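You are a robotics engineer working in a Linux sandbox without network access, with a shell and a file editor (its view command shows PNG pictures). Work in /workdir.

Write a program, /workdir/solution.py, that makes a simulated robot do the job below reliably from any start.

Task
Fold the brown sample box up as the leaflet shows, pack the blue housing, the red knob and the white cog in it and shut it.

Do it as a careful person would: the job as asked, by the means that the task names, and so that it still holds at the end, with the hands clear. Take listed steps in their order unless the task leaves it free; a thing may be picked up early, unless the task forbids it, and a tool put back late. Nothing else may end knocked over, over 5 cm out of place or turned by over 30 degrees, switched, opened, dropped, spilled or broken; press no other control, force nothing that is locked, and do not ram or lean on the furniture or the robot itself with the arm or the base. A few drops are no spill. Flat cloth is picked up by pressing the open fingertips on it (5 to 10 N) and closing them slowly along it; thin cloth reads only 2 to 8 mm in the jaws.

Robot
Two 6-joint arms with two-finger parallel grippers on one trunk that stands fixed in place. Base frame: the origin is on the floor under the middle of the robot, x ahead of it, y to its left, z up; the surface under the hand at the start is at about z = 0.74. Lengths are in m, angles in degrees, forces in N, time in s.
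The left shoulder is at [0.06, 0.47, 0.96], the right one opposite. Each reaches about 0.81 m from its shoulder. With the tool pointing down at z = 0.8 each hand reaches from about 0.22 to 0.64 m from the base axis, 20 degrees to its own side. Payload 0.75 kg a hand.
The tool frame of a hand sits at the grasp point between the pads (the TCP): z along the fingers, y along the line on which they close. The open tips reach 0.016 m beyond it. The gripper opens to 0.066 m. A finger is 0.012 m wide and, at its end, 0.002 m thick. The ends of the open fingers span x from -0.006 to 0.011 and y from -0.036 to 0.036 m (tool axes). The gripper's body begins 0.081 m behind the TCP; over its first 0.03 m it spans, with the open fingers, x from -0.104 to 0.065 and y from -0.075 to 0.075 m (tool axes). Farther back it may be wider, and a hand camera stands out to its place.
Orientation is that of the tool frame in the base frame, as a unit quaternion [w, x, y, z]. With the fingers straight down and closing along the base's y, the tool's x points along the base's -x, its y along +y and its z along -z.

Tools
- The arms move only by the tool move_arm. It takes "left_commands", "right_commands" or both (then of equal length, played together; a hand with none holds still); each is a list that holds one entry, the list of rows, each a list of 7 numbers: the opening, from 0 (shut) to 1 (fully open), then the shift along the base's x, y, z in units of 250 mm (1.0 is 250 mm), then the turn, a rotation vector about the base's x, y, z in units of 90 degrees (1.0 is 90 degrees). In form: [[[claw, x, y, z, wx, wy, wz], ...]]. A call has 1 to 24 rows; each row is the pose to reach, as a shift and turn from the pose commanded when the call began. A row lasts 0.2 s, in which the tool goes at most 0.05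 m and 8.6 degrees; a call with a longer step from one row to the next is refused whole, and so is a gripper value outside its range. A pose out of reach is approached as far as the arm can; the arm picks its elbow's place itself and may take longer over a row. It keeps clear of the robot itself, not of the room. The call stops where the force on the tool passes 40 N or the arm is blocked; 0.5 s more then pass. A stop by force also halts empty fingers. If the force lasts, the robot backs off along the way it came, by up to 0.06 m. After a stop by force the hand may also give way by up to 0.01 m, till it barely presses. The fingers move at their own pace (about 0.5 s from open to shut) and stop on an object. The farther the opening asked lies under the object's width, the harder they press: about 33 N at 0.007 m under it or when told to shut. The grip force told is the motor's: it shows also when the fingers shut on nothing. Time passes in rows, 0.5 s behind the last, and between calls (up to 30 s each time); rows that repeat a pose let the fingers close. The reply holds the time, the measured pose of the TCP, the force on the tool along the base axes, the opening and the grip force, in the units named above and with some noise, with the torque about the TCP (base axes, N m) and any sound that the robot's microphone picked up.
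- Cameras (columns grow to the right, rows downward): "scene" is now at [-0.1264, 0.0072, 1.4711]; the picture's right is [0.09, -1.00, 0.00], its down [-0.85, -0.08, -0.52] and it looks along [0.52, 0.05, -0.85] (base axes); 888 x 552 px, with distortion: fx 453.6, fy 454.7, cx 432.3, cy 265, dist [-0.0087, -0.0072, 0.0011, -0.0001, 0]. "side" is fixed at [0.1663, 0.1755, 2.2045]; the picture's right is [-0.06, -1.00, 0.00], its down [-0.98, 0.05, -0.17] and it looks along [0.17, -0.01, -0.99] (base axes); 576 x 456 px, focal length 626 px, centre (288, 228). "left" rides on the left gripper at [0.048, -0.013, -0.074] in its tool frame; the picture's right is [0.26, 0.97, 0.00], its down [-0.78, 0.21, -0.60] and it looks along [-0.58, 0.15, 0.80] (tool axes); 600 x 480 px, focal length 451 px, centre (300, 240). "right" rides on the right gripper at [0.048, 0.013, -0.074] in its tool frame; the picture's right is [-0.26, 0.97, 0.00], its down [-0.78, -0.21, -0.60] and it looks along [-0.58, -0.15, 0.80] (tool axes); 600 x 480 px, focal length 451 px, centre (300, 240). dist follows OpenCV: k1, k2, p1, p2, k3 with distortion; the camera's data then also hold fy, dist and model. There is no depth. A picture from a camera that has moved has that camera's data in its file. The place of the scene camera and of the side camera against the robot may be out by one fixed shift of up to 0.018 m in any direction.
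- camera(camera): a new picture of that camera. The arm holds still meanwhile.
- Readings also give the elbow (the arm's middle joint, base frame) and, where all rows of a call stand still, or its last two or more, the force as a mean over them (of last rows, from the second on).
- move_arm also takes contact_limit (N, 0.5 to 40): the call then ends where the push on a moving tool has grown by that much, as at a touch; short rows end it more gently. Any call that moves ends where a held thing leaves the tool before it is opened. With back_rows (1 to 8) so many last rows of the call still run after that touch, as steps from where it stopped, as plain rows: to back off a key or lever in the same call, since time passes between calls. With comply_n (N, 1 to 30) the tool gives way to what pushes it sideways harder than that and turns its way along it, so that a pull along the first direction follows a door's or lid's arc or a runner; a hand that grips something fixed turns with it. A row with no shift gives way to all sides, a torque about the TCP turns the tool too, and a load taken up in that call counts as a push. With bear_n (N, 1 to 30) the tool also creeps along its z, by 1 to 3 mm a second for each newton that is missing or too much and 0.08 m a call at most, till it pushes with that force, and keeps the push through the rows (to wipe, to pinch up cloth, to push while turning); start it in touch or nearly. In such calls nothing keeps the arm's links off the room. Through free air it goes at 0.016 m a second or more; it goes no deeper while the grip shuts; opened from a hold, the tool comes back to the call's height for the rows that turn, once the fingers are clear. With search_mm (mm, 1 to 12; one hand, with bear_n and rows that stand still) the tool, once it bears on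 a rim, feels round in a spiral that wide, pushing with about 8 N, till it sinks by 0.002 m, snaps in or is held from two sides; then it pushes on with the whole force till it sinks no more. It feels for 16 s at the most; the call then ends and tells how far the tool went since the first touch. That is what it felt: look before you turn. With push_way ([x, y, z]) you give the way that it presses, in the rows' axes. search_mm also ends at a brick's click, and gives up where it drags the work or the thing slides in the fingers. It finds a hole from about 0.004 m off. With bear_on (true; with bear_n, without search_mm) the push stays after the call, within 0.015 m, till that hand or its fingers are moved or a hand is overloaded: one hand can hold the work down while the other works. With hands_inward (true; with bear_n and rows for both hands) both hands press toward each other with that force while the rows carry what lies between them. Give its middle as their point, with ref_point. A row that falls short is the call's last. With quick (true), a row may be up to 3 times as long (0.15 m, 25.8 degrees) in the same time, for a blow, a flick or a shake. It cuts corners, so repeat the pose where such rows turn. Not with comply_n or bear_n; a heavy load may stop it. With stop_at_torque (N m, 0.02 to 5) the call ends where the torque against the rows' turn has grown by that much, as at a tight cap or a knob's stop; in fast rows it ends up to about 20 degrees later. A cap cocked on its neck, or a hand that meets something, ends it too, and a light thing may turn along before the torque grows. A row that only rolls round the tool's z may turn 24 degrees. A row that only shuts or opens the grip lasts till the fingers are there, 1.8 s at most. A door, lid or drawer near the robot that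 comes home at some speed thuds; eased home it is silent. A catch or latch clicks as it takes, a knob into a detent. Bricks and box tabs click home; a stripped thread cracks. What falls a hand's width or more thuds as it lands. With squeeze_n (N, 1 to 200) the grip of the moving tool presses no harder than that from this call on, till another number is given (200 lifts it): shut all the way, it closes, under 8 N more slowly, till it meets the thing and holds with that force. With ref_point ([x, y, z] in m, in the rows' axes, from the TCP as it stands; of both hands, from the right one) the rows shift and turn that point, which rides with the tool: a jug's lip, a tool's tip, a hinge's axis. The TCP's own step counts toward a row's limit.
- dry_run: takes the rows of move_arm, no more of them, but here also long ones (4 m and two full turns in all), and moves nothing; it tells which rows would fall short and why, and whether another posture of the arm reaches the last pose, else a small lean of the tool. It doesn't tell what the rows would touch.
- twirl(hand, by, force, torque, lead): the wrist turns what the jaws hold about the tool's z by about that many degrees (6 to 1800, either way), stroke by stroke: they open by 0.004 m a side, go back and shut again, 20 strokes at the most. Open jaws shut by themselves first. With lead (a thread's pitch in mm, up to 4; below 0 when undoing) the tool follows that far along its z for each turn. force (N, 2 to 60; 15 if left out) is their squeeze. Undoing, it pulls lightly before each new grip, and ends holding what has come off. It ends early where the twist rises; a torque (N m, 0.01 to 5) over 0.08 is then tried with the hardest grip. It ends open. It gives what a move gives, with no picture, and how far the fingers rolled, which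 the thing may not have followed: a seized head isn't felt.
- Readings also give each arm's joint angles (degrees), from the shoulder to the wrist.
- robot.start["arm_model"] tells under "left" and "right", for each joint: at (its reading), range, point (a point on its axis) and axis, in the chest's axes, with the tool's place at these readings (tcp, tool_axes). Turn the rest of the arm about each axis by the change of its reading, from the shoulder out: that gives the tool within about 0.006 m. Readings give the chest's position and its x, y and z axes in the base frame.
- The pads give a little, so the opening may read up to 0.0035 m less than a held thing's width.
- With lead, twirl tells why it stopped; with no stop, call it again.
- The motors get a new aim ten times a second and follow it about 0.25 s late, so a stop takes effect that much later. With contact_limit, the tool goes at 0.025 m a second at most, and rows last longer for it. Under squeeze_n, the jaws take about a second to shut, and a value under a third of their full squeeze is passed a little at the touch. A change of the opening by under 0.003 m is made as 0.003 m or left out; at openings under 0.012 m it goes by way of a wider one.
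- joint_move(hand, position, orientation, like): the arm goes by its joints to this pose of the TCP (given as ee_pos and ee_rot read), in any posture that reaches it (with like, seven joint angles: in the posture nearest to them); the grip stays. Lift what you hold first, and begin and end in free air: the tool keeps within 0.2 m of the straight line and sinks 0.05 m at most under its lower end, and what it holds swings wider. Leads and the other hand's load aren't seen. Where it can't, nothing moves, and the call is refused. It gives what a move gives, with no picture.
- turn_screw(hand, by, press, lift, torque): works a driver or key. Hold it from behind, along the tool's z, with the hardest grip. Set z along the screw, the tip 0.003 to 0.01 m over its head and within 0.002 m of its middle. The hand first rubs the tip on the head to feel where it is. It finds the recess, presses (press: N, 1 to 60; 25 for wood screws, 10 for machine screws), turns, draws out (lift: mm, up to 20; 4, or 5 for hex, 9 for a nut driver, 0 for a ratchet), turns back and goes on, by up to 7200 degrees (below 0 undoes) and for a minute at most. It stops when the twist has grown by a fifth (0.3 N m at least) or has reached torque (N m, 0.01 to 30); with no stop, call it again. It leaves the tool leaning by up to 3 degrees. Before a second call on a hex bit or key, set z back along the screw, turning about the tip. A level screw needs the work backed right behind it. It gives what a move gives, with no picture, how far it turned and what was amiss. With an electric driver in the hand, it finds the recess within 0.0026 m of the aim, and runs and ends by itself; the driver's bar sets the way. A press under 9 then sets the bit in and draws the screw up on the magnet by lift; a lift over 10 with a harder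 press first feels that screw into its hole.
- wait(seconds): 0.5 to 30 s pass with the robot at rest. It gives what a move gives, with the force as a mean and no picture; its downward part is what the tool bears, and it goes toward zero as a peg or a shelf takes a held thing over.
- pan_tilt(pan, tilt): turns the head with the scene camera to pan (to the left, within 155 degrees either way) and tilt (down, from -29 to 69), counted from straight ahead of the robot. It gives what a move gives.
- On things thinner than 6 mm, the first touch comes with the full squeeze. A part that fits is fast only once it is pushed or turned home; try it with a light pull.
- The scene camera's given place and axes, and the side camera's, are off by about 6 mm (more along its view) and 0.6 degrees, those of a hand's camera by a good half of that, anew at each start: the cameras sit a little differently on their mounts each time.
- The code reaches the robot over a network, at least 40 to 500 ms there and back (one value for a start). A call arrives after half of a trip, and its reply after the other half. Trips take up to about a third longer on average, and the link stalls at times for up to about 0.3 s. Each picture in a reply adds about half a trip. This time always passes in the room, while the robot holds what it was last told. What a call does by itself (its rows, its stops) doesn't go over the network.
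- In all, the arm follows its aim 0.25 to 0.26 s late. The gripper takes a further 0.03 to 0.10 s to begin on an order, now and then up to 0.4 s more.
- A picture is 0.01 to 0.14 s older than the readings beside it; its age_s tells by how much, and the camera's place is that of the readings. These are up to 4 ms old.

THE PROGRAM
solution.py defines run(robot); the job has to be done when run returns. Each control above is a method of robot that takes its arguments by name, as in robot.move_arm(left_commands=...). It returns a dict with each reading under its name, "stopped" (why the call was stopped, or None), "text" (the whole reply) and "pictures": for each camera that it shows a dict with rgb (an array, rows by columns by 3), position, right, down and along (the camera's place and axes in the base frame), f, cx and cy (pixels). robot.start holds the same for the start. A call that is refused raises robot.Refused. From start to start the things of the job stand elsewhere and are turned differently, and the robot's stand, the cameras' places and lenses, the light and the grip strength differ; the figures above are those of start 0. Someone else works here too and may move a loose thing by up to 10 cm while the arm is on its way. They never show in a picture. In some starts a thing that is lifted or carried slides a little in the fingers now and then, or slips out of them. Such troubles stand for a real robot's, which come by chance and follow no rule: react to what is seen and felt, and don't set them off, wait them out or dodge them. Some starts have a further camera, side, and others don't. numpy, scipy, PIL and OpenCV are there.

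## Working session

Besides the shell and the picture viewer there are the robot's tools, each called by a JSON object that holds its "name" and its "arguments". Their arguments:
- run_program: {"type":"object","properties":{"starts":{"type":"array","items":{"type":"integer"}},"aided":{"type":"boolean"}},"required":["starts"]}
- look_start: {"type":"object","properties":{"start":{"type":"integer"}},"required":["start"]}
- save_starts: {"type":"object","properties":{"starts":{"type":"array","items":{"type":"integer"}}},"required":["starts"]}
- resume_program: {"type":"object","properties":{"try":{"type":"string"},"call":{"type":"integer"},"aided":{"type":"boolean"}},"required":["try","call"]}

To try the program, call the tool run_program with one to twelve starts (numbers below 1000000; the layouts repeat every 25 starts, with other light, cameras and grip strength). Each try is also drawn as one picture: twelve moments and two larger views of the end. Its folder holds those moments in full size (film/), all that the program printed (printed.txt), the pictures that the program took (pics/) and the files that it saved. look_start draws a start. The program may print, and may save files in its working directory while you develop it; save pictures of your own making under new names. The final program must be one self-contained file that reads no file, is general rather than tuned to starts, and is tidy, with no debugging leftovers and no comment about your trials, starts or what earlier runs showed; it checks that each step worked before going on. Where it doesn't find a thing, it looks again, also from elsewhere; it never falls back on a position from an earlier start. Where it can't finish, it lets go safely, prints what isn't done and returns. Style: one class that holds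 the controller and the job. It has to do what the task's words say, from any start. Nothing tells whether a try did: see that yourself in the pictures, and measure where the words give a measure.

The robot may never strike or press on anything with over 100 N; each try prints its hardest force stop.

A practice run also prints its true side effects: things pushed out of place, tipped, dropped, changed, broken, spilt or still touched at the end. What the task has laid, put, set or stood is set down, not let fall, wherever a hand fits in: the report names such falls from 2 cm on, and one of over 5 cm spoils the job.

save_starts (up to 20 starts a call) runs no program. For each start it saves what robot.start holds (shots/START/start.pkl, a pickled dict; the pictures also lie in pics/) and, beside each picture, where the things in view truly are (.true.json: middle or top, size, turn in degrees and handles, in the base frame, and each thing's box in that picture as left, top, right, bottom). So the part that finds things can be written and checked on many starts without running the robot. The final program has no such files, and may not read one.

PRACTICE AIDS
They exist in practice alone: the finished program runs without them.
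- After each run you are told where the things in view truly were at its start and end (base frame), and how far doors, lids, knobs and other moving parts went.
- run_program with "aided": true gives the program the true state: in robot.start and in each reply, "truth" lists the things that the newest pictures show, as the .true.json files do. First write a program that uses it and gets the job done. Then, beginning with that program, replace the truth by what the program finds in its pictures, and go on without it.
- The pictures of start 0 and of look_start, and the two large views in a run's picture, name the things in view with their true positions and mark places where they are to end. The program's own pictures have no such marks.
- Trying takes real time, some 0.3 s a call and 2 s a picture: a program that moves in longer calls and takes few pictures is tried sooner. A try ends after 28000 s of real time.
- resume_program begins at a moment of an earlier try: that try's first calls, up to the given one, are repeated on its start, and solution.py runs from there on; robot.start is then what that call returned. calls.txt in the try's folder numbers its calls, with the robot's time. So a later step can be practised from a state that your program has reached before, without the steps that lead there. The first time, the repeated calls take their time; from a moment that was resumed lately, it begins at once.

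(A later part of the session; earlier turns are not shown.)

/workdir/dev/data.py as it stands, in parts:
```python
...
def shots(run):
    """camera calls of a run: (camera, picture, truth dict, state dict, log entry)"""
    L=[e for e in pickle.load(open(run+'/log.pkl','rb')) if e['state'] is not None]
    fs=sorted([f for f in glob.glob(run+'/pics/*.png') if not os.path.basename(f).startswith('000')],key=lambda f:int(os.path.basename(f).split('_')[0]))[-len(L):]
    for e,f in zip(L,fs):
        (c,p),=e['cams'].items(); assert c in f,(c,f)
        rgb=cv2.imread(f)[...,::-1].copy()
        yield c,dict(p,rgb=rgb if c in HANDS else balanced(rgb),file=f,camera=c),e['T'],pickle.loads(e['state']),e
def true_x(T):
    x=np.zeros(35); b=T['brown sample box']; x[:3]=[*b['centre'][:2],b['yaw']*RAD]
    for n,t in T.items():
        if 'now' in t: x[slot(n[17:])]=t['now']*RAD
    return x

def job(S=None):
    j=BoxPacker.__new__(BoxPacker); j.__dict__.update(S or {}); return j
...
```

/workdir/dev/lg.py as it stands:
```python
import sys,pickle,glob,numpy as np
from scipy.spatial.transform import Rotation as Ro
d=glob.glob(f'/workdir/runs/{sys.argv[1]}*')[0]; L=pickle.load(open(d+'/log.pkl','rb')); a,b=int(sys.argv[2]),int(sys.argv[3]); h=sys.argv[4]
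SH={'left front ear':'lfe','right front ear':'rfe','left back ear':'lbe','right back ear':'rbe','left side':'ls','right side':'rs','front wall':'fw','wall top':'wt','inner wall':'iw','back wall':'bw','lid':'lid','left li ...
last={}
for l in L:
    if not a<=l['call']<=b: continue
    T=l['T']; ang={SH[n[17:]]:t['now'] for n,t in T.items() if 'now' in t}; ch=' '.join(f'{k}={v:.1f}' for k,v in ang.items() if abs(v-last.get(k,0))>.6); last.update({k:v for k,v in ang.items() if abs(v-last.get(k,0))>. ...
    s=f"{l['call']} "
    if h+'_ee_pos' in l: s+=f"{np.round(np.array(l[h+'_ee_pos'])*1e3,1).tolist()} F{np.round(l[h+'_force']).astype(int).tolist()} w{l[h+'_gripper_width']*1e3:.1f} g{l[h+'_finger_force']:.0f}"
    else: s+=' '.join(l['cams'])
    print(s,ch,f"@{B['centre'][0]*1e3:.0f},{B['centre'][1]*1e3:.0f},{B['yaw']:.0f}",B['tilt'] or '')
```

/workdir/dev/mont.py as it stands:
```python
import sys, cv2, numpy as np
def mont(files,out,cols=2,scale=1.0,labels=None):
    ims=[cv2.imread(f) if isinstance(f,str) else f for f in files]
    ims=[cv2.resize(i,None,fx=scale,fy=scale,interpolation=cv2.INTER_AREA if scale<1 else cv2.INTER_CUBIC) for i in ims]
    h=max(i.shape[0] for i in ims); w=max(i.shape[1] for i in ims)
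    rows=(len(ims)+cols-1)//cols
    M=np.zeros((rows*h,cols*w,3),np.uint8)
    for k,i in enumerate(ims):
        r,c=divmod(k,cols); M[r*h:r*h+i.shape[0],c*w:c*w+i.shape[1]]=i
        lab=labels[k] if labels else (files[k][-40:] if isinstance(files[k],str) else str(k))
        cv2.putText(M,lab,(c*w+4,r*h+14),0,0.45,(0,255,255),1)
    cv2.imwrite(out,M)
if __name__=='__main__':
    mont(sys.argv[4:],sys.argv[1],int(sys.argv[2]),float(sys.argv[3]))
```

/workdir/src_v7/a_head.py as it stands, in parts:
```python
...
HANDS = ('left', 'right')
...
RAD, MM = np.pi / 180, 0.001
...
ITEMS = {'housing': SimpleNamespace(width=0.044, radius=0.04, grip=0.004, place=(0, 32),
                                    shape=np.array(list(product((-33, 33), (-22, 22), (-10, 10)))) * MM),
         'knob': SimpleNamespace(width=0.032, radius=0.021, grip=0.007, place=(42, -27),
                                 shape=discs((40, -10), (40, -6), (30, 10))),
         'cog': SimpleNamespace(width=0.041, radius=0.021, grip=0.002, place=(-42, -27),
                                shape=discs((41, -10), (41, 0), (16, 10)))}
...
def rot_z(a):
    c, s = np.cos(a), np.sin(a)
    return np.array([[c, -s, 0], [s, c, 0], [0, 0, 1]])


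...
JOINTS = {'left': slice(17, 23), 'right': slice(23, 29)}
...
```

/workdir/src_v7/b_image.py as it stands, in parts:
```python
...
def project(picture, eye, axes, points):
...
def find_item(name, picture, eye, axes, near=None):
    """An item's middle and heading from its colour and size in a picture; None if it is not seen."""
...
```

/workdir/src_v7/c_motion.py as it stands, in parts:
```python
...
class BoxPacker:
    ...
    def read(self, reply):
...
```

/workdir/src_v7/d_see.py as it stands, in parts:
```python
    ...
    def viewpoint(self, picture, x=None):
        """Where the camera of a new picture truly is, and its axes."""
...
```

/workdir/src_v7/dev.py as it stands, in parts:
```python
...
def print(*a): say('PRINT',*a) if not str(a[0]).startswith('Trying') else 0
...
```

View /workdir/v/m.png

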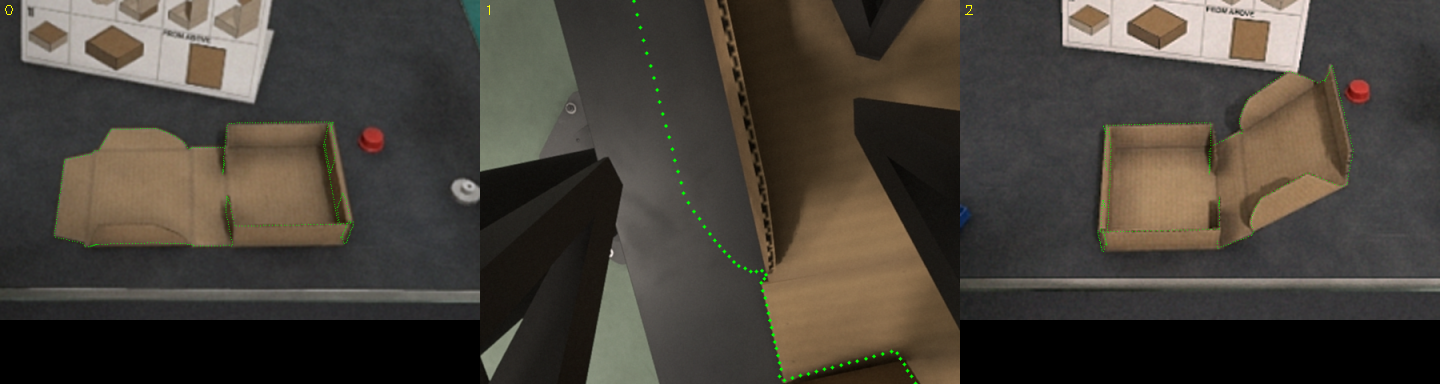

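```bash
cd /workdir && cat > dev/t_item.py <<'E'
exec(open('/workdir/dev/data.py').read())
run,name,a,b=sys.argv[1],sys.argv[2],int(sys.argv[3]),int(sys.argv[4]); FULL={'housing':'blue housing','knob':'red knob','cog':'white cog'}
ims=[]
for c,p,T,S,e in shots('runs/'+run):
    if a<=e['call']<=b and c in HANDS:
        j=job(S); it=find_item(name,p,*j.viewpoint(p),j.items[name].centre); t=np.array(T[FULL[name]]['centre'])
        print(e['call'],c,t,it and ((it.centre-t)*1e3).round(),it and round(it.misfit,2),'box err',((j.x[:2]-true_x(T)[:2])*1e3).round(),(j.x[JOINTS[c]]/RAD).round(1))
        im=p['rgb'][...,::-1].copy()
        if it:
            for q in project(p,*j.viewpoint(p),ITEMS[name].shape@rot_z(it.yaw).T+it.centre): cv2.circle(im,q.astype(int).tolist(),2,(0,255,0),-1)
        ims.append(im)
mont(ims[:3],'v/m.png',min(3,len(ims)),0.6)
E
python3 dev/t_item.py 071_start10 knob 660 745; python3 dev/lg.py 071_start10 661 671 right | cut -c1-60
```

```text
663 right [ 0.674 -0.167  0.75 ] [-4.  2.  0.] 0.2 box err [4. 3.] [-0.1  0.4  0.1  1.1 -3.  -1.5]
680 right [ 0.683 -0.165  0.75 ] [-5.  3.  0.] 0.21 box err [3. 2.] [-0.1  0.4  0.1  1.1 -3.  -1.5]
696 right [ 0.692 -0.159  0.75 ] [-4.  3.  0.] 0.2 box err [4. 3.] [-0.1  0.4  0.1  1.1 -3.  -1.5]
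716 right [ 0.708 -0.151  0.75 ] [-5.  3.  0.] 0.2 box err [3. 3.] [-0.1  0.4  0.1  1.1 -3.  -1.5]
733 right [ 0.713 -0.144  0.75 ] [-5.  3.  0.] 0.22 box err [3. 2.] [-0.1  0.4  0.1  1.1 -3.  -1.5]
661 scene lid=3.9 lw=97.5 bw=41.6 lbe=86.4 fl=50.1 rw=102.3 
662 [607.8, -195.5, 795.3] F[-11, -6, 5] w65.9 g0  @376,-42,
663 right  @376,-42,-2 
664 [635.8, -180.5, 783.4] F[-15, -8, 4] w65.9 g0  @376,-42,
665 [637.0, -179.8, 783.1] F[-10, -4, 5] w65.9 g0  @376,-42,
666 [637.3, -182.4, 782.0] F[-8, -3, 4] w65.9 g0  @376,-42,-
667 [655.9, -174.9, 753.6] F[-16, -7, 5] w65.9 g0  @376,-42,
668 [656.2, -175.4, 752.6] F[-16, -9, 12] w65.9 g0  @376,-42
669 [655.7, -176.3, 754.0] F[5, 2, -8] w65.9 g0  @376,-42,-2
670 [656.2, -175.8, 755.3] F[3, 0, -8] w0.0 g6  @376,-42,-2 
671 [656.7, -175.8, 757.2] F[8, 4, -8] w0.0 g6  @376,-42,-2 
```

View /workdir/v/m.png

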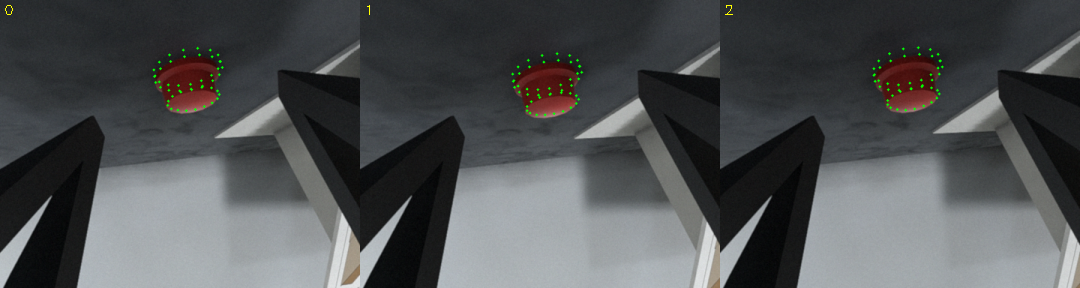

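```bash
cd /workdir && ls && wc -l src/*.py && cat src/a_head.py src/b_image.py
```

```text
build.py
dev
last.sh
pics
runs
shots
solution.py
src
src_v2_pinch
src_v3_shut
src_v4
src_v5
src_v6
src_v7
start0
v
  295 src/a_head.py
  316 src/b_image.py
  213 src/c_motion.py
  133 src/d_see.py
   88 src/dev.py
  620 src/e_skill.py
  199 src/f_job.py
 1864 total
"""Folds the sample box, packs the housing, the knob and the cog, and shuts the lid."""
import re
from functools import partial
from itertools import product
from types import SimpleNamespace

import cv2
import numpy as np
from scipy.ndimage import map_coordinates
from scipy.spatial.transform import Rotation

HANDS = ('left', 'right')
OTHER = {'left': 'right', 'right': 'left'}
RAD, MM = np.pi / 180, 0.001
UP, NONE = np.array([0, 0, 1.0]), np.zeros(3)
TABLE = 0.74
CARD = 0.003
OPEN = 0.066
TIP = 0.016
DECK = (0.17, 0.83)
STATIONS = {'flat': (0.38, -0.04, 0.11), 'near side': (0.41, -0.04, 0.165), 'far side': (0.355, -0.04, 0.11),
            'front': (0.369, 0, 0.11), 'wings': (0.402, -0.14, 0.148), 'lid': (0.38, -0.03, 0.11)}


def discs(*levels):
    """Points round a turned part, from (diameter, height over its middle) in mm."""
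    angles = np.arange(16) * np.pi / 8
    return np.array([(d / 2 * np.cos(a), d / 2 * np.sin(a), z) for d, z in levels for a in angles]) * MM


ITEMS = {'housing': SimpleNamespace(width=0.044, radius=0.04, grip=0.004, place=(0, 32),
                                    shape=np.array(list(product((-33, 33), (-22, 22), (-10, 10)))) * MM),
         'knob': SimpleNamespace(width=0.032, radius=0.021, grip=0.007, place=(42, -27),
                                 shape=discs((40, -10), (40, -6), (30, 10))),
         'cog': SimpleNamespace(width=0.041, radius=0.021, grip=0.002, place=(-42, -27),
                                shape=discs((41, -10), (41, 0), (16, 10)))}


# ---------------------------------------------------------------- geometry

def unit(v):
    return np.asarray(v, float) / np.linalg.norm(v)


def wrap(a):
    return (a + np.pi) % (2 * np.pi) - np.pi


def rot(v):
    return cv2.Rodrigues(np.asarray(v, float))[0]


def rotvec(R):
    return Rotation.from_matrix(R).as_rotvec()


def rot_z(a):
    c, s = np.cos(a), np.sin(a)
    return np.array([[c, -s, 0], [s, c, 0], [0, 0, 1]])


def rot_y(a):
    c, s = np.cos(a), np.sin(a)
    return np.array([[c, 0, s], [0, 1, 0], [-s, 0, c]])


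def frame(z, y):
    """Tool axes with the fingers along z, closing as nearly along y as can be."""
    z = unit(z)
    y = unit(y - z * (y @ z))
    return np.column_stack([np.cross(y, z), y, z])


def aim(heading, lean, roll=0):
    """Tool axes that point down, leaning towards a heading (all in degrees)."""
    return rot_z(heading * RAD) @ rot_y(np.pi - lean * RAD) @ rot_z(roll * RAD)


def across(out, axis, side, lean, tilt):
    """Tool axes with the jaws across a crease, leaning along it and tilted about it."""
    return rot(axis * tilt * RAD) @ frame(axis * np.tan(lean * RAD) - UP, out * side)


def tip_at(point, R, y=0.0):
    """The TCP that puts the lowest corner of the fingertip at tool y on a point."""
    x = np.interp(R[2, 0], [-0.05, 0.05], [0.0063, -0.0042])
    return point - R @ np.array([x, y, TIP])


def between(stages, parts):
    stages = np.array(stages, float)
    return [a + (b - a) * i / parts for a, b in zip(stages, stages[1:]) for i in range(parts)] + [stages[-1]]


def over(x):
    return np.maximum(x, 0) ** 2


# ---------------------------------------------------------------- the arms

UPPER, FORE, HAND, BEND = 0.30594, 0.3, 0.2, np.arctan2(0.06, 0.3)
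STIFFNESS = np.array([80, 265, 250, 72, 140, 10.4])
MOST_GIVE = 0.068
STICTION = np.array([0.07, 0.32, 0.22, 0.17, 0.22, 0.18]) * RAD
DRAG = np.array([0, 0.78, 0.81, 0, 0, 0]) * RAD
SAG = np.array([0, 1.64, 1.78, 8.3, 4.7, 0]) * RAD
BODY = np.array([(x, y, -92, 14) for x in (-13, 13) for y in range(-63, 64, 21)]
                + [(54, 13, -80, 13), (45, 5, -100, 21), (-85, 0, -120, 32), (-45, 0, -115, 20)]
                + [(0, 0, -130, 30), (0, 0, -165, 30), (0, 0, -200, 36)]) * MM
FINGER = np.array([(1, 2, 9, 6), (2, 5, -5, 8), (3, 9, -25, 12), (6, 12, -48, 15), (14, 13, -68, 20)]) * MM


def forward(arm, q, jacobian=False):
    H = rot_z(q[0])
    F = H @ rot_y(q[1] + q[2])
    G = F @ rot_z(q[3])
    R = G @ rot_y(q[4]) @ rot_z(q[5])
    elbow = arm.shoulder + UPPER * H @ rot_y(q[1] + BEND)[:, 2]
    wrist = elbow + FORE * F[:, 2]
    p = wrist + HAND * R[:, 2]
    if not jacobian:
        return p, R
    axes = np.array([UP, H[:, 1], H[:, 1], F[:, 2], G[:, 1], R[:, 2]])
    points = np.array([arm.shoulder, arm.shoulder, elbow, wrist, wrist, wrist])
    return np.vstack([np.cross(axes, p - points).T, axes.T])


def inverse(arm, p, R):
    w = p - HAND * R[:, 2] - arm.shoulder
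    span = min(np.linalg.norm(w), UPPER + FORE - 1e-4)
    b = np.arccos((span ** 2 - UPPER ** 2 - FORE ** 2) / (2 * UPPER * FORE))
    q0 = np.arctan2(w[1], w[0])
    q1 = np.arctan2(np.hypot(*w[:2]), w[2]) - np.arctan2(FORE * np.sin(b), UPPER + FORE * np.cos(b)) - BEND
    M = (rot_z(q0) @ rot_y(q1 + b + BEND)).T @ R
    return np.array([q0, q1, b + BEND, np.arctan2(M[1, 2], M[0, 2]), np.arccos(np.clip(M[2, 2], -1, 1)),
                     np.arctan2(M[2, 1], -M[2, 0])])


def yielding(arm, q, push):
    """How far the joints give under a push at the hand's point of contact."""
    jacobian, R = forward(arm, q, True), forward(arm, q)[1]
    give = jacobian.T @ np.r_[push, np.cross(R @ arm.at, push)] / STIFFNESS
    return give / max(np.linalg.norm(jacobian[:3] @ give) / MOST_GIVE, 1)


def strain(arm, p, R):
    """How awkward a pose is for an arm: under 1 is comfortable, over 3 is out of the question."""
    q = inverse(arm, p, R) / RAD
    span = np.linalg.norm(p - HAND * R[:, 2] - arm.shoulder)
    excess = [(span - 0.53) / 0.035, (0.24 - span) / 0.04, (q[1] - 52) / 9, (abs(q[3]) - 110) / 30,
              (32 - q[4]) / 10, (q[4] - 108) / 9, (abs(q[5]) - 135) / 20, (abs(q[5]) - 158) / 4]
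    return over(np.array(excess)).sum() + abs(q[5]) / 900


def hand_balls(arm, p, R, width):
    """Balls (x, y, z, radius) that cover a hand and its forearm; the first four are its fingertips."""
    fingers = np.stack([FINGER + [0, width / 2, 0, 0]] * 2, 1) * [[1, 1, 1, 1], [1, -1, 1, 1]]
    balls = np.vstack([fingers.reshape(-1, 4), BODY * [1, arm.sign, 1, 1]])
    balls[:, :3] = balls[:, :3] @ R.T + p
    q = inverse(arm, p, R)
    back = -(rot_z(q[0]) @ rot_y(q[1] + q[2]))[:, 2]
    wrist = p - HAND * R[:, 2]
    return np.vstack([balls, [[*(wrist + back * d), r] for d, r in ((.05, .04), (.1, .04), (.16, .03), (.22, .03))]])


def ball_gap(a, b):
    if not len(b):
        return np.full(len(a), 1.0)
    return (np.linalg.norm(a[:, None, :3] - b[None, :, :3], axis=2) - a[:, None, 3] - b[None, :, 3]).min(1)


# ---------------------------------------------------------------- the blank

def rectangle(u0, u1, v0, v1):
    return [(u0, v0), (u1, v0), (u1, v1), (u0, v1)]


def blank_panels():
    """name: (parent, outline, a point of the crease, its axis), flat, in mm; v runs towards the lid."""
    panels = {
        'base': (None, rectangle(-91.5, 91.5, -81.6, 81.6), None, None),
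        'front wall': ('base', rectangle(-91.5, 91.5, -134.8, -81.6), (0, -81.6), (-1, 0)),
        'wall top': ('front wall', rectangle(-89, 89, -141.6, -134.8), (0, -134.8), (-1, 0)),
        'inner wall': ('wall top', [(85.5, -191), (88.5, -141.6), (-88.5, -141.6), (-85.5, -191)], (0, -141.6), (-1, 0)),
        'back wall': ('base', rectangle(-90, 90, 81.6, 134.5), (0, 81.6), (1, 0)),
        'lid': ('back wall', rectangle(-87, 87, 134.5, 287.5), (0, 134.5), (1, 0)),
        'lid flap': ('lid', [(82, 287.5), (70, 331), (-70, 331), (-82, 287.5)], (0, 287.5), (1, 0))}
    ear = [(93, 78.2), (143, 78.2), (143, 118), (133, 137), (93, 137)]
    wing = [(87, 139), (98, 143), (110, 153), (122, 170), (132, 189), (132, 262), (87, 279)]
    for name, s in (('left ', -1), ('right ', 1)):
        def mirrored(outline, t=1):
            return [(u * s, v * t) for u, v in outline][::s * t]
        panels[name + 'side'] = ('base', mirrored(rectangle(91.5, 144.5, -78.2, 78.2)), (91.5 * s, 0), (0, -s))
        panels[name + 'front ear'] = (name + 'side', mirrored(ear, -1), (0, -78.2), (-1, 0))
        panels[name + 'back ear'] = (name + 'side', mirrored(ear), (0, 78.2), (1, 0))
        panels[name + 'lid wing'] = ('lid', mirrored(wing), (87 * s, 0), (0, -s))
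    return panels


def edge_lines(outline):
    """Outward normals and offsets of a convex outline, padded to seven."""
    d = np.roll(outline, -1, 0) - outline
    normals = np.c_[d[:, 1], -d[:, 0]] / np.linalg.norm(d, axis=1)[:, None]
    return np.resize(np.c_[normals, (outline * normals).sum(1)], (7, 3))


PANELS = blank_panels()
NAMES = list(PANELS)
INDEX = {name: i for i, name in enumerate(NAMES)}
OUTLINES = [np.array(PANELS[name][1]) * MM for name in NAMES]
LINES = np.array([edge_lines(outline) for outline in OUTLINES])
FRONT = ('front wall', 'wall top', 'inner wall')
SIDES, WINGS = ('left side', 'right side'), ('left lid wing', 'right lid wing')
EARS = ('left front ear', 'right front ear', 'left back ear', 'right back ear')
LOCKED = dict(zip(FRONT + SIDES + EARS[:2], (90, 82, 98, 89.5, 89.5, 90, 90)))
SIDE = SimpleNamespace(length=53, spots=(0, -20, 20, -40, 40, -60, 60), hold=('base', range(-50, 51, 20), range(-60, 61, 20)))
WING = SimpleNamespace(length=45, spots=(230, 245, 215, 200), hold=('lid', range(-50, 51, 20), range(150, 271, 20)))
FLAPS = {'left side': SIDE, 'right side': SIDE, 'left lid wing': WING, 'right lid wing': WING,
         'inner wall': SimpleNamespace(length=49.4, spots=(0, 15, -15), hold=('base', (-15, 0, 15), (-20, 10, 35, 55))),
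         'lid flap': SimpleNamespace(length=43.5, spots=(0, 25, -25, 45, -45),
                                     hold=('lid', (-45, -25, 0, 25, 45), (150, 170, 190, 210)))}
MIDDLE, GYRATION, PLANE = 0.061j, 0.165, np.array([1, 1j, 0])
POSE, ANGLES, SHAPE = slice(0, 3), slice(3, 17), slice(0, 17)
JOINTS = {'left': slice(17, 23), 'right': slice(23, 29)}
HEAD = slice(29, 35)


def slot(name):
    """Where the state holds the angle of a panel's crease."""
    return 2 + INDEX[name]


def bent(x, angles):
    """A copy of the state with some creases at other angles (degrees)."""
    x = x.copy()
    for name, angle in angles.items():
        x[slot(name)] = angle * RAD
    return x


def set_angle(peak):
    """The angle to which a crease springs back from a fold (degrees)."""
    return max(0.65 * (min(peak, 150) - 12), 0)


def panel_frames(x):
    """For each panel the turn and the shift that take its flat coordinates to the base frame."""
    turns, shifts = [rot_z(x[2])], [np.array([x[0], x[1], TABLE + CARD / 2])]
    for name in NAMES[1:]:
        parent, _, point, axis = PANELS[name]
        R, t = turns[INDEX[parent]], shifts[INDEX[parent]]
        fold, c = rot(np.array([*axis, 0]) * x[slot(name)]), np.array([*point, 0]) * MM
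        turns.append(R @ fold)
        shifts.append(t + R @ (c - fold @ c))
    return np.array(turns), np.array(shifts)


def on_panel(x, name, u, v, z=0.0):
    """Where a point of a panel (flat coordinates, mm) is."""
    turns, shifts = panel_frames(x)
    return turns[INDEX[name]] @ np.array([u, v, z]) * MM + shifts[INDEX[name]]


def crease(x, name, along):
    """A point of a panel's crease, the way from there to its edge, its outer normal and the crease's axis."""
    _, _, point, axis = PANELS[name]
    turns, shifts = panel_frames(x)
    R, axis = turns[INDEX[name]], np.array([*axis, 0.0])
    c = (np.array([*point, 0]) + np.abs(axis) * along) * MM
    return R @ c + shifts[INDEX[name]], R @ np.cross(UP, axis), -R[:, 2], R @ axis


def placed(pose, point):
    """Where points of the flat blank lie on the table; both are complex numbers."""
    return pose[..., 0] + 1j * pose[..., 1] + point * np.exp(1j * pose[..., 2])


def pushed(pose, point, way, length):
    """The pose of the flat blank after a finger has shifted a point of it so far by pushing one way."""
    lever = point - MIDDLE
    spin = (np.conj(lever) * way).imag / GYRATION ** 2
    time = length / np.abs(way + 1j * spin * lever)
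    centre = placed(pose, MIDDLE * (1 - np.exp(1j * spin * time)) + way * time * np.exp(0.5j * spin * time))
    return np.stack([centre.real, centre.imag, pose[..., 2] + spin * time], -1)


def flat_depth(xy):
    """How far points (panels x points x 2) lie outside each panel's outline."""
    return (np.einsum('pnk,pek->pne', xy, LINES[:, :, :2]) - LINES[:, None, :, 2]).max(2)


def card_gap(frames, balls):
    local = np.einsum('pnj,pjk->pnk', balls[None, :, :3] - frames[1][:, None], frames[0])
    distance = np.hypot(np.maximum(flat_depth(local[..., :2]), 0), local[..., 2])
    return distance.min(0) - CARD / 2 - balls[:, 3]


def cut_edges(step=0.004):
    """Points along the blank's cut edges: their panels, flat coordinates and outward normals."""
    rows = []
    for i, outline in enumerate(OUTLINES):
        for a, b in zip(outline, np.roll(outline, -1, 0)):
            count = max(1, int(np.linalg.norm(b - a) / step))
            normal = unit([b[1] - a[1], a[0] - b[0]])
            points = a + np.outer((np.arange(count) + 0.5) / count, b - a)
            beyond = np.broadcast_to(points + normal * 3e-4, (len(NAMES), count, 2))
            rows += [(i, *p, 0, *normal, 0) for p in points[(flat_depth(beyond) > 0).all(0)]]
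    rows = np.array(rows)
    return rows[:, 0].astype(int), rows[:, 1:4], rows[:, 4:]


EDGE_PANELS, EDGE_POINTS, EDGE_NORMALS = cut_edges()


def on_edges(frames, points=EDGE_POINTS):
    return np.einsum('nij,nj->ni', frames[0][EDGE_PANELS], points) + frames[1][EDGE_PANELS]


def first_hit(frames, eye, points):
    """The share of the way from the eye to each point at which card is met, and the panel that is met."""
    turns, shifts = frames
    start = np.einsum('pj,pjk->pk', eye - shifts, turns)[:, None]
    way = (points - eye) @ turns
    slope = np.where(np.abs(way[..., 2]) < 1e-9, 1e-9, way[..., 2])
    share = (np.sign(start[..., 2]) * CARD / 2 - start[..., 2]) / slope
    share[(share <= 0) | (flat_depth(start[..., :2] + share[..., None] * way[..., :2]) > 0)] = np.inf
    return share.min(0), np.where(np.isfinite(share.min(0)), share.argmin(0), -1)


# ---------------------------------------------------------------- pictures

def camera_axes(picture):
    u, _, vt = np.linalg.svd(np.column_stack([picture['right'], picture['down'], picture['along']]))
    return u @ vt


def project(picture, eye, axes, points):
    d = (points - eye) @ axes
    z = np.maximum(d[:, 2], 1e-3)
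    x, y = d[:, 0] / z, d[:, 1] / z
    if picture.get('dist') is not None:
        k1, k2, p1, p2, k3 = picture['dist']
        r2 = np.minimum(x * x + y * y, 3)
        k = 1 + r2 * (k1 + r2 * (k2 + r2 * k3))
        x, y = x * k + 2 * p1 * x * y + p2 * (r2 + 2 * x * x), y * k + p1 * (r2 + 2 * y * y) + 2 * p2 * x * y
    return np.c_[picture['cx'] + picture['f'] * x, picture['cy'] + picture.get('fy', picture['f']) * y]


def rays(picture, axes, pixels):
    lens = np.array([[picture['f'], 0, picture['cx']], [0, picture.get('fy', picture['f']), picture['cy']], [0, 0, 1]])
    dist = np.zeros(5) if picture.get('dist') is None else np.array(picture['dist'], float)
    flat = cv2.undistortPoints(np.array(pixels, float).reshape(-1, 1, 2), lens, dist)
    return np.c_[flat[:, 0], np.ones(len(flat))] @ axes.T


def on_level(eye, ways, height):
    """Where lines from the eye meet a level."""
    return eye + ways * ((height - eye[2]) / np.minimum(ways[:, 2], -1e-6))[:, None]


def balanced(rgb):
    """A picture without its colour cast, as judged from its darkest parts."""
    pixels = cv2.blur(rgb, (5, 5))[::3, ::3].reshape(-1, 3).astype(float)
    grey = pixels[pixels.sum(1) <= np.percentile(pixels.sum(1), 15)].mean(0) + 1
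    return rgb * (grey.mean() / grey)


def tints(rgb):
    """Pictures of what tells the things apart: colours, and the dashed lines that the card's cut edges make."""
    r, g, b = cv2.split(cv2.GaussianBlur(rgb.astype(np.float32), (0, 0), 0.8))
    brown, around = r - b - np.maximum(r + b - 2 * g, 0), cv2.GaussianBlur(r, (0, 0), 1.0)
    busy = cv2.GaussianBlur(np.abs(cv2.GaussianBlur(rgb[..., 0].astype(np.float32), (0, 0), 0.5) - around), (0, 0), 0.8)
    low, high = np.minimum(np.minimum(r, g), b), np.maximum(np.maximum(r, g), b)
    grey = high - low < 0.28 * high
    return SimpleNamespace(
        brown=brown, card=np.clip((brown / (r + g + b + 40) - 0.06) / 0.025, -1, 1),
        line=np.minimum(busy / (around + 10), 0.15), light=low * grey,
        mat=(g > 1.5 * r + 8) & (g > 0.85 * b), housing=(b > 1.8 * r + 12) & (b > 1.3 * g),
        knob=(r > 1.9 * np.maximum(g, b)) & (g < 1.45 * b + 6) & (r > 35))


def find_edges(image, pixels, normals, reach, mask=None, ridge=False):
    """The steepest fall (or highest ridge) of an image along each normal within reach of each pixel, and its height."""
    steps = np.arange(-reach - 1.5, reach + 1.6, 0.5)
    line = pixels[:, None] + normals[:, None] * steps[None, :, None]
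    at = [line[..., 1], line[..., 0]]
    values = map_coordinates(image, at, order=1, cval=np.nan)
    if mask is not None:
        values[map_coordinates(mask, at, order=0) > 0] = np.nan
    fall = np.nan_to_num(values[:, 2:-2] if ridge else values[:, :-4] - values[:, 4:])
    peak, rows = fall.argmax(1), np.arange(len(fall))
    k = np.clip(peak, 1, fall.shape[1] - 2)
    a, b, c = fall[rows, k - 1], fall[rows, k], fall[rows, k + 1]
    shift = steps[k + 2] + 0.25 * np.clip((a - c) / np.minimum(a - 2 * b + c, -1e-6), -1, 1)
    return pixels + normals * shift[:, None], b * (peak == k)


def across_line(tangents):
    return np.c_[tangents[:, 1], -tangents[:, 0]] / (np.linalg.norm(tangents, axis=1)[:, None] + 1e-12)


def match_edges(picture, tint, mask, eye, axes, x, reach):
    """Points of the cut edges, where each is found in the picture, the normals there, and which of them count."""
    frames = panel_frames(x)
    rim, beyond = on_edges(frames), on_edges(frames, EDGE_POINTS + EDGE_NORMALS * 0.005)
    inner = first_hit(frames, eye, beyond)[1] >= 0
    face = np.sign(((eye - frames[1]) * frames[0][:, :, 2]).sum(1))[EDGE_PANELS]
    points = EDGE_POINTS + np.outer(face * ~inner, UP * CARD / 2)
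    facing = ((beyond - rim) * (eye - rim)).sum(1) > 0.3 * 0.005 * np.linalg.norm(eye - rim, axis=1)
    pixels, ahead, outside = [project(picture, eye, axes, on_edges(frames, points + step))
                              for step in (0, np.cross(UP, EDGE_NORMALS) * 1e-4, EDGE_NORMALS * 0.005)]
    normals = across_line(ahead - pixels)
    outward = ((outside - pixels) * normals).sum(1)
    normals *= np.sign(outward)[:, None]
    found, height = find_edges(tint.brown, pixels, normals, reach, mask)
    seen = (height > 12) & ~inner & (np.abs(outward) > 0.5)
    if picture['camera'] not in HANDS:
        line, depth = find_edges(tint.line, pixels, normals, reach, mask, ridge=True)
        found[inner] = line[inner]
        seen |= inner & facing & (depth > 0.035)
    return points, found, normals, seen & ((rim - eye) @ axes[:, 2] > 0.03) & (first_hit(frames, eye, rim)[0] > 0.97)


def mismatch(picture, tint, mask, eye, axes, x):
    """The share of the box's surroundings in a picture that is card where the state has none, or the other way round."""
    step = 12 if picture['camera'] in HANDS else 4
    rows, columns = np.nonzero(mask[::step, ::step] == 0)
    rows, columns = rows * step, columns * step
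    points = on_level(eye, rays(picture, axes, np.c_[columns, rows]), TABLE - CARD)
    near = (np.linalg.norm(points[:, :2] - x[:2], axis=1) < 0.35) & (points[:, 0] > 0.22)
    expected = first_hit(panel_frames(x), eye, points[near])[1] >= 0
    card = tint.card[rows, columns][near]
    return (expected & (card < -0.9)).sum() / (expected.sum() + 200) + (~expected & (card > 0.9)).sum() / (near.sum() + 200)


def robust_fit(residuals, x, prior, information, scale, free):
    for _ in range(3):
        r = residuals(x)
        slopes = np.zeros((len(r), len(x)))
        for k in free:
            slopes[:, k] = (residuals(x + 1e-5 * np.eye(len(x))[k]) - r) / 1e-5
        weight = 1 / (scale ** 2 + r ** 2) / (1 + (r / scale / 2) ** 2)
        total = slopes.T @ (slopes * weight[:, None]) + information
        x = x - np.linalg.solve(total, slopes.T @ (weight * r) + information @ (x - prior))
    return x, total, r


def finger_edges(width):
    """Points on the fingers' outlines as a hand camera sees them, and the outlines' directions (tool axes)."""
    points, directions, half = [], [], width / 2 / MM + 0.37
    for s in (1, -1):
        a, b, c = np.array([[6.3, s * half, 16], [-4.2, s * half, 16], [6.3, s * (half + 0.84), 16]])
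        for p, q, count in ((b, a, 8), (b + [-3.25, 0, -25], b, 12), (c, c + [5.25, s * 10.25, -25], 12)):
            points += [p + t * (q - p) for t in np.linspace(0.15, 0.85, count)]
            directions += [s * unit(q - p)] * count
    return np.array(points) * MM, np.array(directions)


def finger_mask(picture, mount, width):
    mask = np.zeros(picture['rgb'].shape[:2], np.uint8)
    slices = ((16, -4.2, 6.3, 1), (-35, -11, 18, 23), (-50, -13, 28, 35))
    for s in (1, -1):
        hull = np.array([(x, s * (width / 2 / MM + y), z) for z, x0, x1, y1 in slices for x in (x0, x1) for y in (0, y1)])
        cv2.fillConvexPoly(mask, cv2.convexHull(project(picture, *mount, hull * MM).astype(np.int32)), 1)
    return cv2.dilate(mask, np.ones((9, 9)))


def fit_mount(picture, mount, width):
    """Where a hand camera truly sits, from the dark fingers before the card; None if they are not made out."""
    image = -cv2.GaussianBlur(picture['rgb'][..., 0].astype(np.float32), (0, 0), 1.0)
    points, directions = finger_edges(width)
    information = np.diag(1 / np.array([0.003, 0.003, 0.006, 0.006, 0.006, 0.006]) ** 2)

    def moved(m):
        return mount[0] + mount[1] @ m[:3], mount[1] @ rot(m[3:])

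    m = np.zeros(6)
    for reach in (50, 40, 30, 20, 14, 10, 7, 5, 4, 3):
        pixels = project(picture, *moved(m), points)
        normals = across_line(project(picture, *moved(m), points + directions * 1e-4) - pixels)
        found, height = find_edges(image, pixels, normals, reach)
        seen = height > 10
        m, _, r = robust_fit(lambda m: ((project(picture, *moved(m), points) - found) * normals).sum(1)[seen],
                             m, np.zeros(6), information, max(1, reach / 4), range(6))
    return moved(m) if seen.mean() > 0.7 and np.median(np.abs(r)) < 0.8 else None


# ---------------------------------------------------------------- the table seen from above

CELL = 0.002
MAP_X, MAP_Y = np.arange(0.1, 0.9, CELL), np.arange(-0.76, 0.76, CELL)


def top_view(picture, eye, axes):
    """The tints of a picture laid out on the table: rows along x, columns along y."""
    points = np.stack(np.broadcast_arrays(MAP_X[:, None], MAP_Y, TABLE), -1)
    pixels = project(picture, eye, axes, points.reshape(-1, 3)).astype(np.float32).reshape(*points.shape[:2], 2)
    view = SimpleNamespace(**{key: cv2.remap(image.astype(np.float32), pixels, None, cv2.INTER_LINEAR)
                              for key, image in vars(tints(picture['rgb'])).items()})
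    view.eye, view.rim = eye, eye[0] + (DECK[0] - eye[0]) * (eye[2] - TABLE) / (eye[2] - DECK[1]) + 0.008
    view.card[MAP_X < view.rim] = 0
    view.line = (view.line - 0.022) * cv2.erode((view.card > -0.5).astype(np.uint8), np.ones((7, 7)))
    view.dark = np.median(view.light[100:250, 150:-150][view.light[100:250, 150:-150] > 0])
    return view


def cells(eye, points):
    """Where points appear in the top view (column, row)."""
    return (on_level(eye, points - eye, TABLE)[:, 1::-1] - [MAP_Y[0], MAP_X[0]]) / CELL


def silhouette(view, frames):
    mask = np.zeros(view.card.shape, np.uint8)
    for outline, R, t in zip(OUTLINES, *frames):
        cv2.fillConvexPoly(mask, (cells(view.eye, outline @ R[:, :2].T + t) * 8).astype(np.int32), 1, shift=3)
    return mask


def agreement(view, x):
    """How well a state explains the brown area and the dashed lines of a top view."""
    frames = panel_frames(x)
    rim = on_edges(frames)
    facing = ((on_edges(frames, EDGE_POINTS + EDGE_NORMALS) - rim) * (view.eye - rim)).sum(1) > 0.3
    rim = rim[facing & (rim[:, 2] > TABLE + 0.008)]
    rim = rim[first_hit(frames, view.eye, rim)[0] > 0.99]
    lines = map_coordinates(view.line, cells(view.eye, rim).T[::-1], order=1)
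    return view.card[silhouette(view, frames) > 0].sum() + 100 * lines.sum()


def best_pose(view, x, turns):
    """The state with the box turned and shifted to where its silhouette covers the most card."""
    card, found = cv2.copyMakeBorder(view.card[::2, ::2], 50, 0, 0, 0, cv2.BORDER_CONSTANT), []
    for turn in turns:
        y = x.copy()
        y[2] = wrap(x[2] + turn * RAD)
        mask = silhouette(view, panel_frames(y))[::2, ::2]
        column, row, width, height = cv2.boundingRect(mask)
        template = mask[row:row + height, column:column + width].astype(np.float32)
        _, score, _, at = cv2.minMaxLoc(cv2.matchTemplate(card, template, cv2.TM_CCORR))
        y[:2] += np.array([at[1] - 50 - row, at[0] - column]) * 2 * CELL
        found.append((score, y))
    return max(found, key=lambda entry: entry[0])[1]


def best_bend(view, x, spans):
    """The state with some creases at the angles that the view bears out best, from their (lowest, likely, highest)."""
    step = 3 * len(spans)
    ranges = [np.r_[np.arange(likely, low - 1, -step), np.arange(likely + step, high + 1, step)]
              for low, likely, high in spans.values()]

    def score(angles):
        surprise = sum(min(abs(angle - span[1]), 30) for angle, span in zip(angles, spans.values()))
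        return agreement(view, bent(x, dict(zip(spans, angles)))) - surprise

    return bent(x, dict(zip(spans, max(product(*ranges), key=score))))


def find_leaflet(view):
    """The middle of the leaflet's foot, the way it faces and its half width; None if it is not seen."""
    paper = cv2.morphologyEx((view.light > 1.7 * view.dark).astype(np.uint8), cv2.MORPH_CLOSE, np.ones((5, 5)))
    paper[(MAP_X < 0.35) | (MAP_X > 0.78)] = 0
    paper[:, np.abs(MAP_Y) > 0.55] = 0
    contours = cv2.findContours(paper, cv2.RETR_EXTERNAL, cv2.CHAIN_APPROX_SIMPLE)[0]
    hulls = [cv2.convexHull(contour)[:, 0, ::-1] * CELL + [MAP_X[0], MAP_Y[0]] for contour in contours
             if cv2.contourArea(contour) * CELL ** 2 > 0.008]
    if not hulls:
        return None
    hull = min(hulls, key=lambda hull: hull[:, 0].min())
    hull = cv2.approxPolyDP(hull.astype(np.float32), 0.006, True)[:, 0].astype(float)
    a, b = max(zip(hull, np.roll(hull, -1, 0)), key=lambda side: min(abs(side[0][1] - side[1][1]), 0.2) - sum(side)[0] / 9)
    along = np.r_[(b - a) * np.sign(b[1] - a[1]), 0]
    return np.r_[(a + b) / 2, TABLE], np.cross(UP, unit(along)), np.linalg.norm(along) / 2 + 0.015


def find_table(view):
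    """Where there is surely free table: from its bright front edge or the deck's rim on, and between the mats."""
    rows = (MAP_X > view.rim - 0.01) & (MAP_X < 0.32)
    bright = np.percentile(view.light[rows, 180:-180], 60, axis=1) > 1.2 * view.dark
    mats = MAP_Y[view.mat[(MAP_X > 0.28) & (MAP_X < 0.7)].mean(0) > 0.3]
    return SimpleNamespace(front=MAP_X[rows][bright].max() + 0.002 if bright.any() else view.rim - 0.015,
                           right=mats[mats < -0.3].max(initial=-0.6), left=mats[mats > 0.3].min(initial=0.6))


def find_item(name, picture, eye, axes, near=None):
    """An item's middle and heading from its colour and size in a picture; None if it is not seen."""
    tint, kind = tints(picture['rgb']), ITEMS[name]
    dark = np.percentile(tint.light[tint.light > 0], 40)
    mask = (tint.light > 1.65 * dark if name == 'cog' else getattr(tint, name)).astype(np.uint8)
    best, least = None, 0.45
    for contour in cv2.findContours(mask, cv2.RETR_EXTERNAL, cv2.CHAIN_APPROX_SIMPLE)[0]:
        hull, area = cv2.convexHull(contour), cv2.contourArea(contour)
        if area < 60 or area < 0.7 * cv2.contourArea(hull):
            continue
        column, row, width, height = cv2.boundingRect(hull)
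        seen = on_level(eye, rays(picture, axes, hull), TABLE + 0.01)
        centre = (seen.min(0) + seen.max(0)) / 2
        if (tint.mat[max(row - 8, 0):row + height + 8, max(column - 8, 0):column + width + 8].mean() > 0.3
                or not (0.1 < centre[0] < 0.78 and abs(centre[1]) < 0.68) or np.ptp(seen, axis=0).max() > 0.14):
            continue
        blob = seen[:, :2].astype(np.float32)
        for yaw in np.arange(0, 180, 4 if name == 'housing' else 180) * RAD:
            model = on_level(eye, kind.shape @ rot_z(yaw).T + centre - eye, TABLE + 0.01)
            shift = (seen.min(0) + seen.max(0) - model.min(0) - model.max(0)) / 2
            model = cv2.convexHull((model + shift)[:, :2].astype(np.float32) * 1000)
            common = cv2.intersectConvexConvex(model, blob * 1000)[0]
            misfit = 1 - common / (cv2.contourArea(model) + cv2.contourArea(blob * 1000) - common)
            if near is not None:
                misfit += max(np.linalg.norm(centre - near) - 0.05, 0)
            if misfit < least:
                best, least = SimpleNamespace(centre=centre + shift, yaw=yaw, radius=kind.radius, misfit=misfit), misfit
    return best
```

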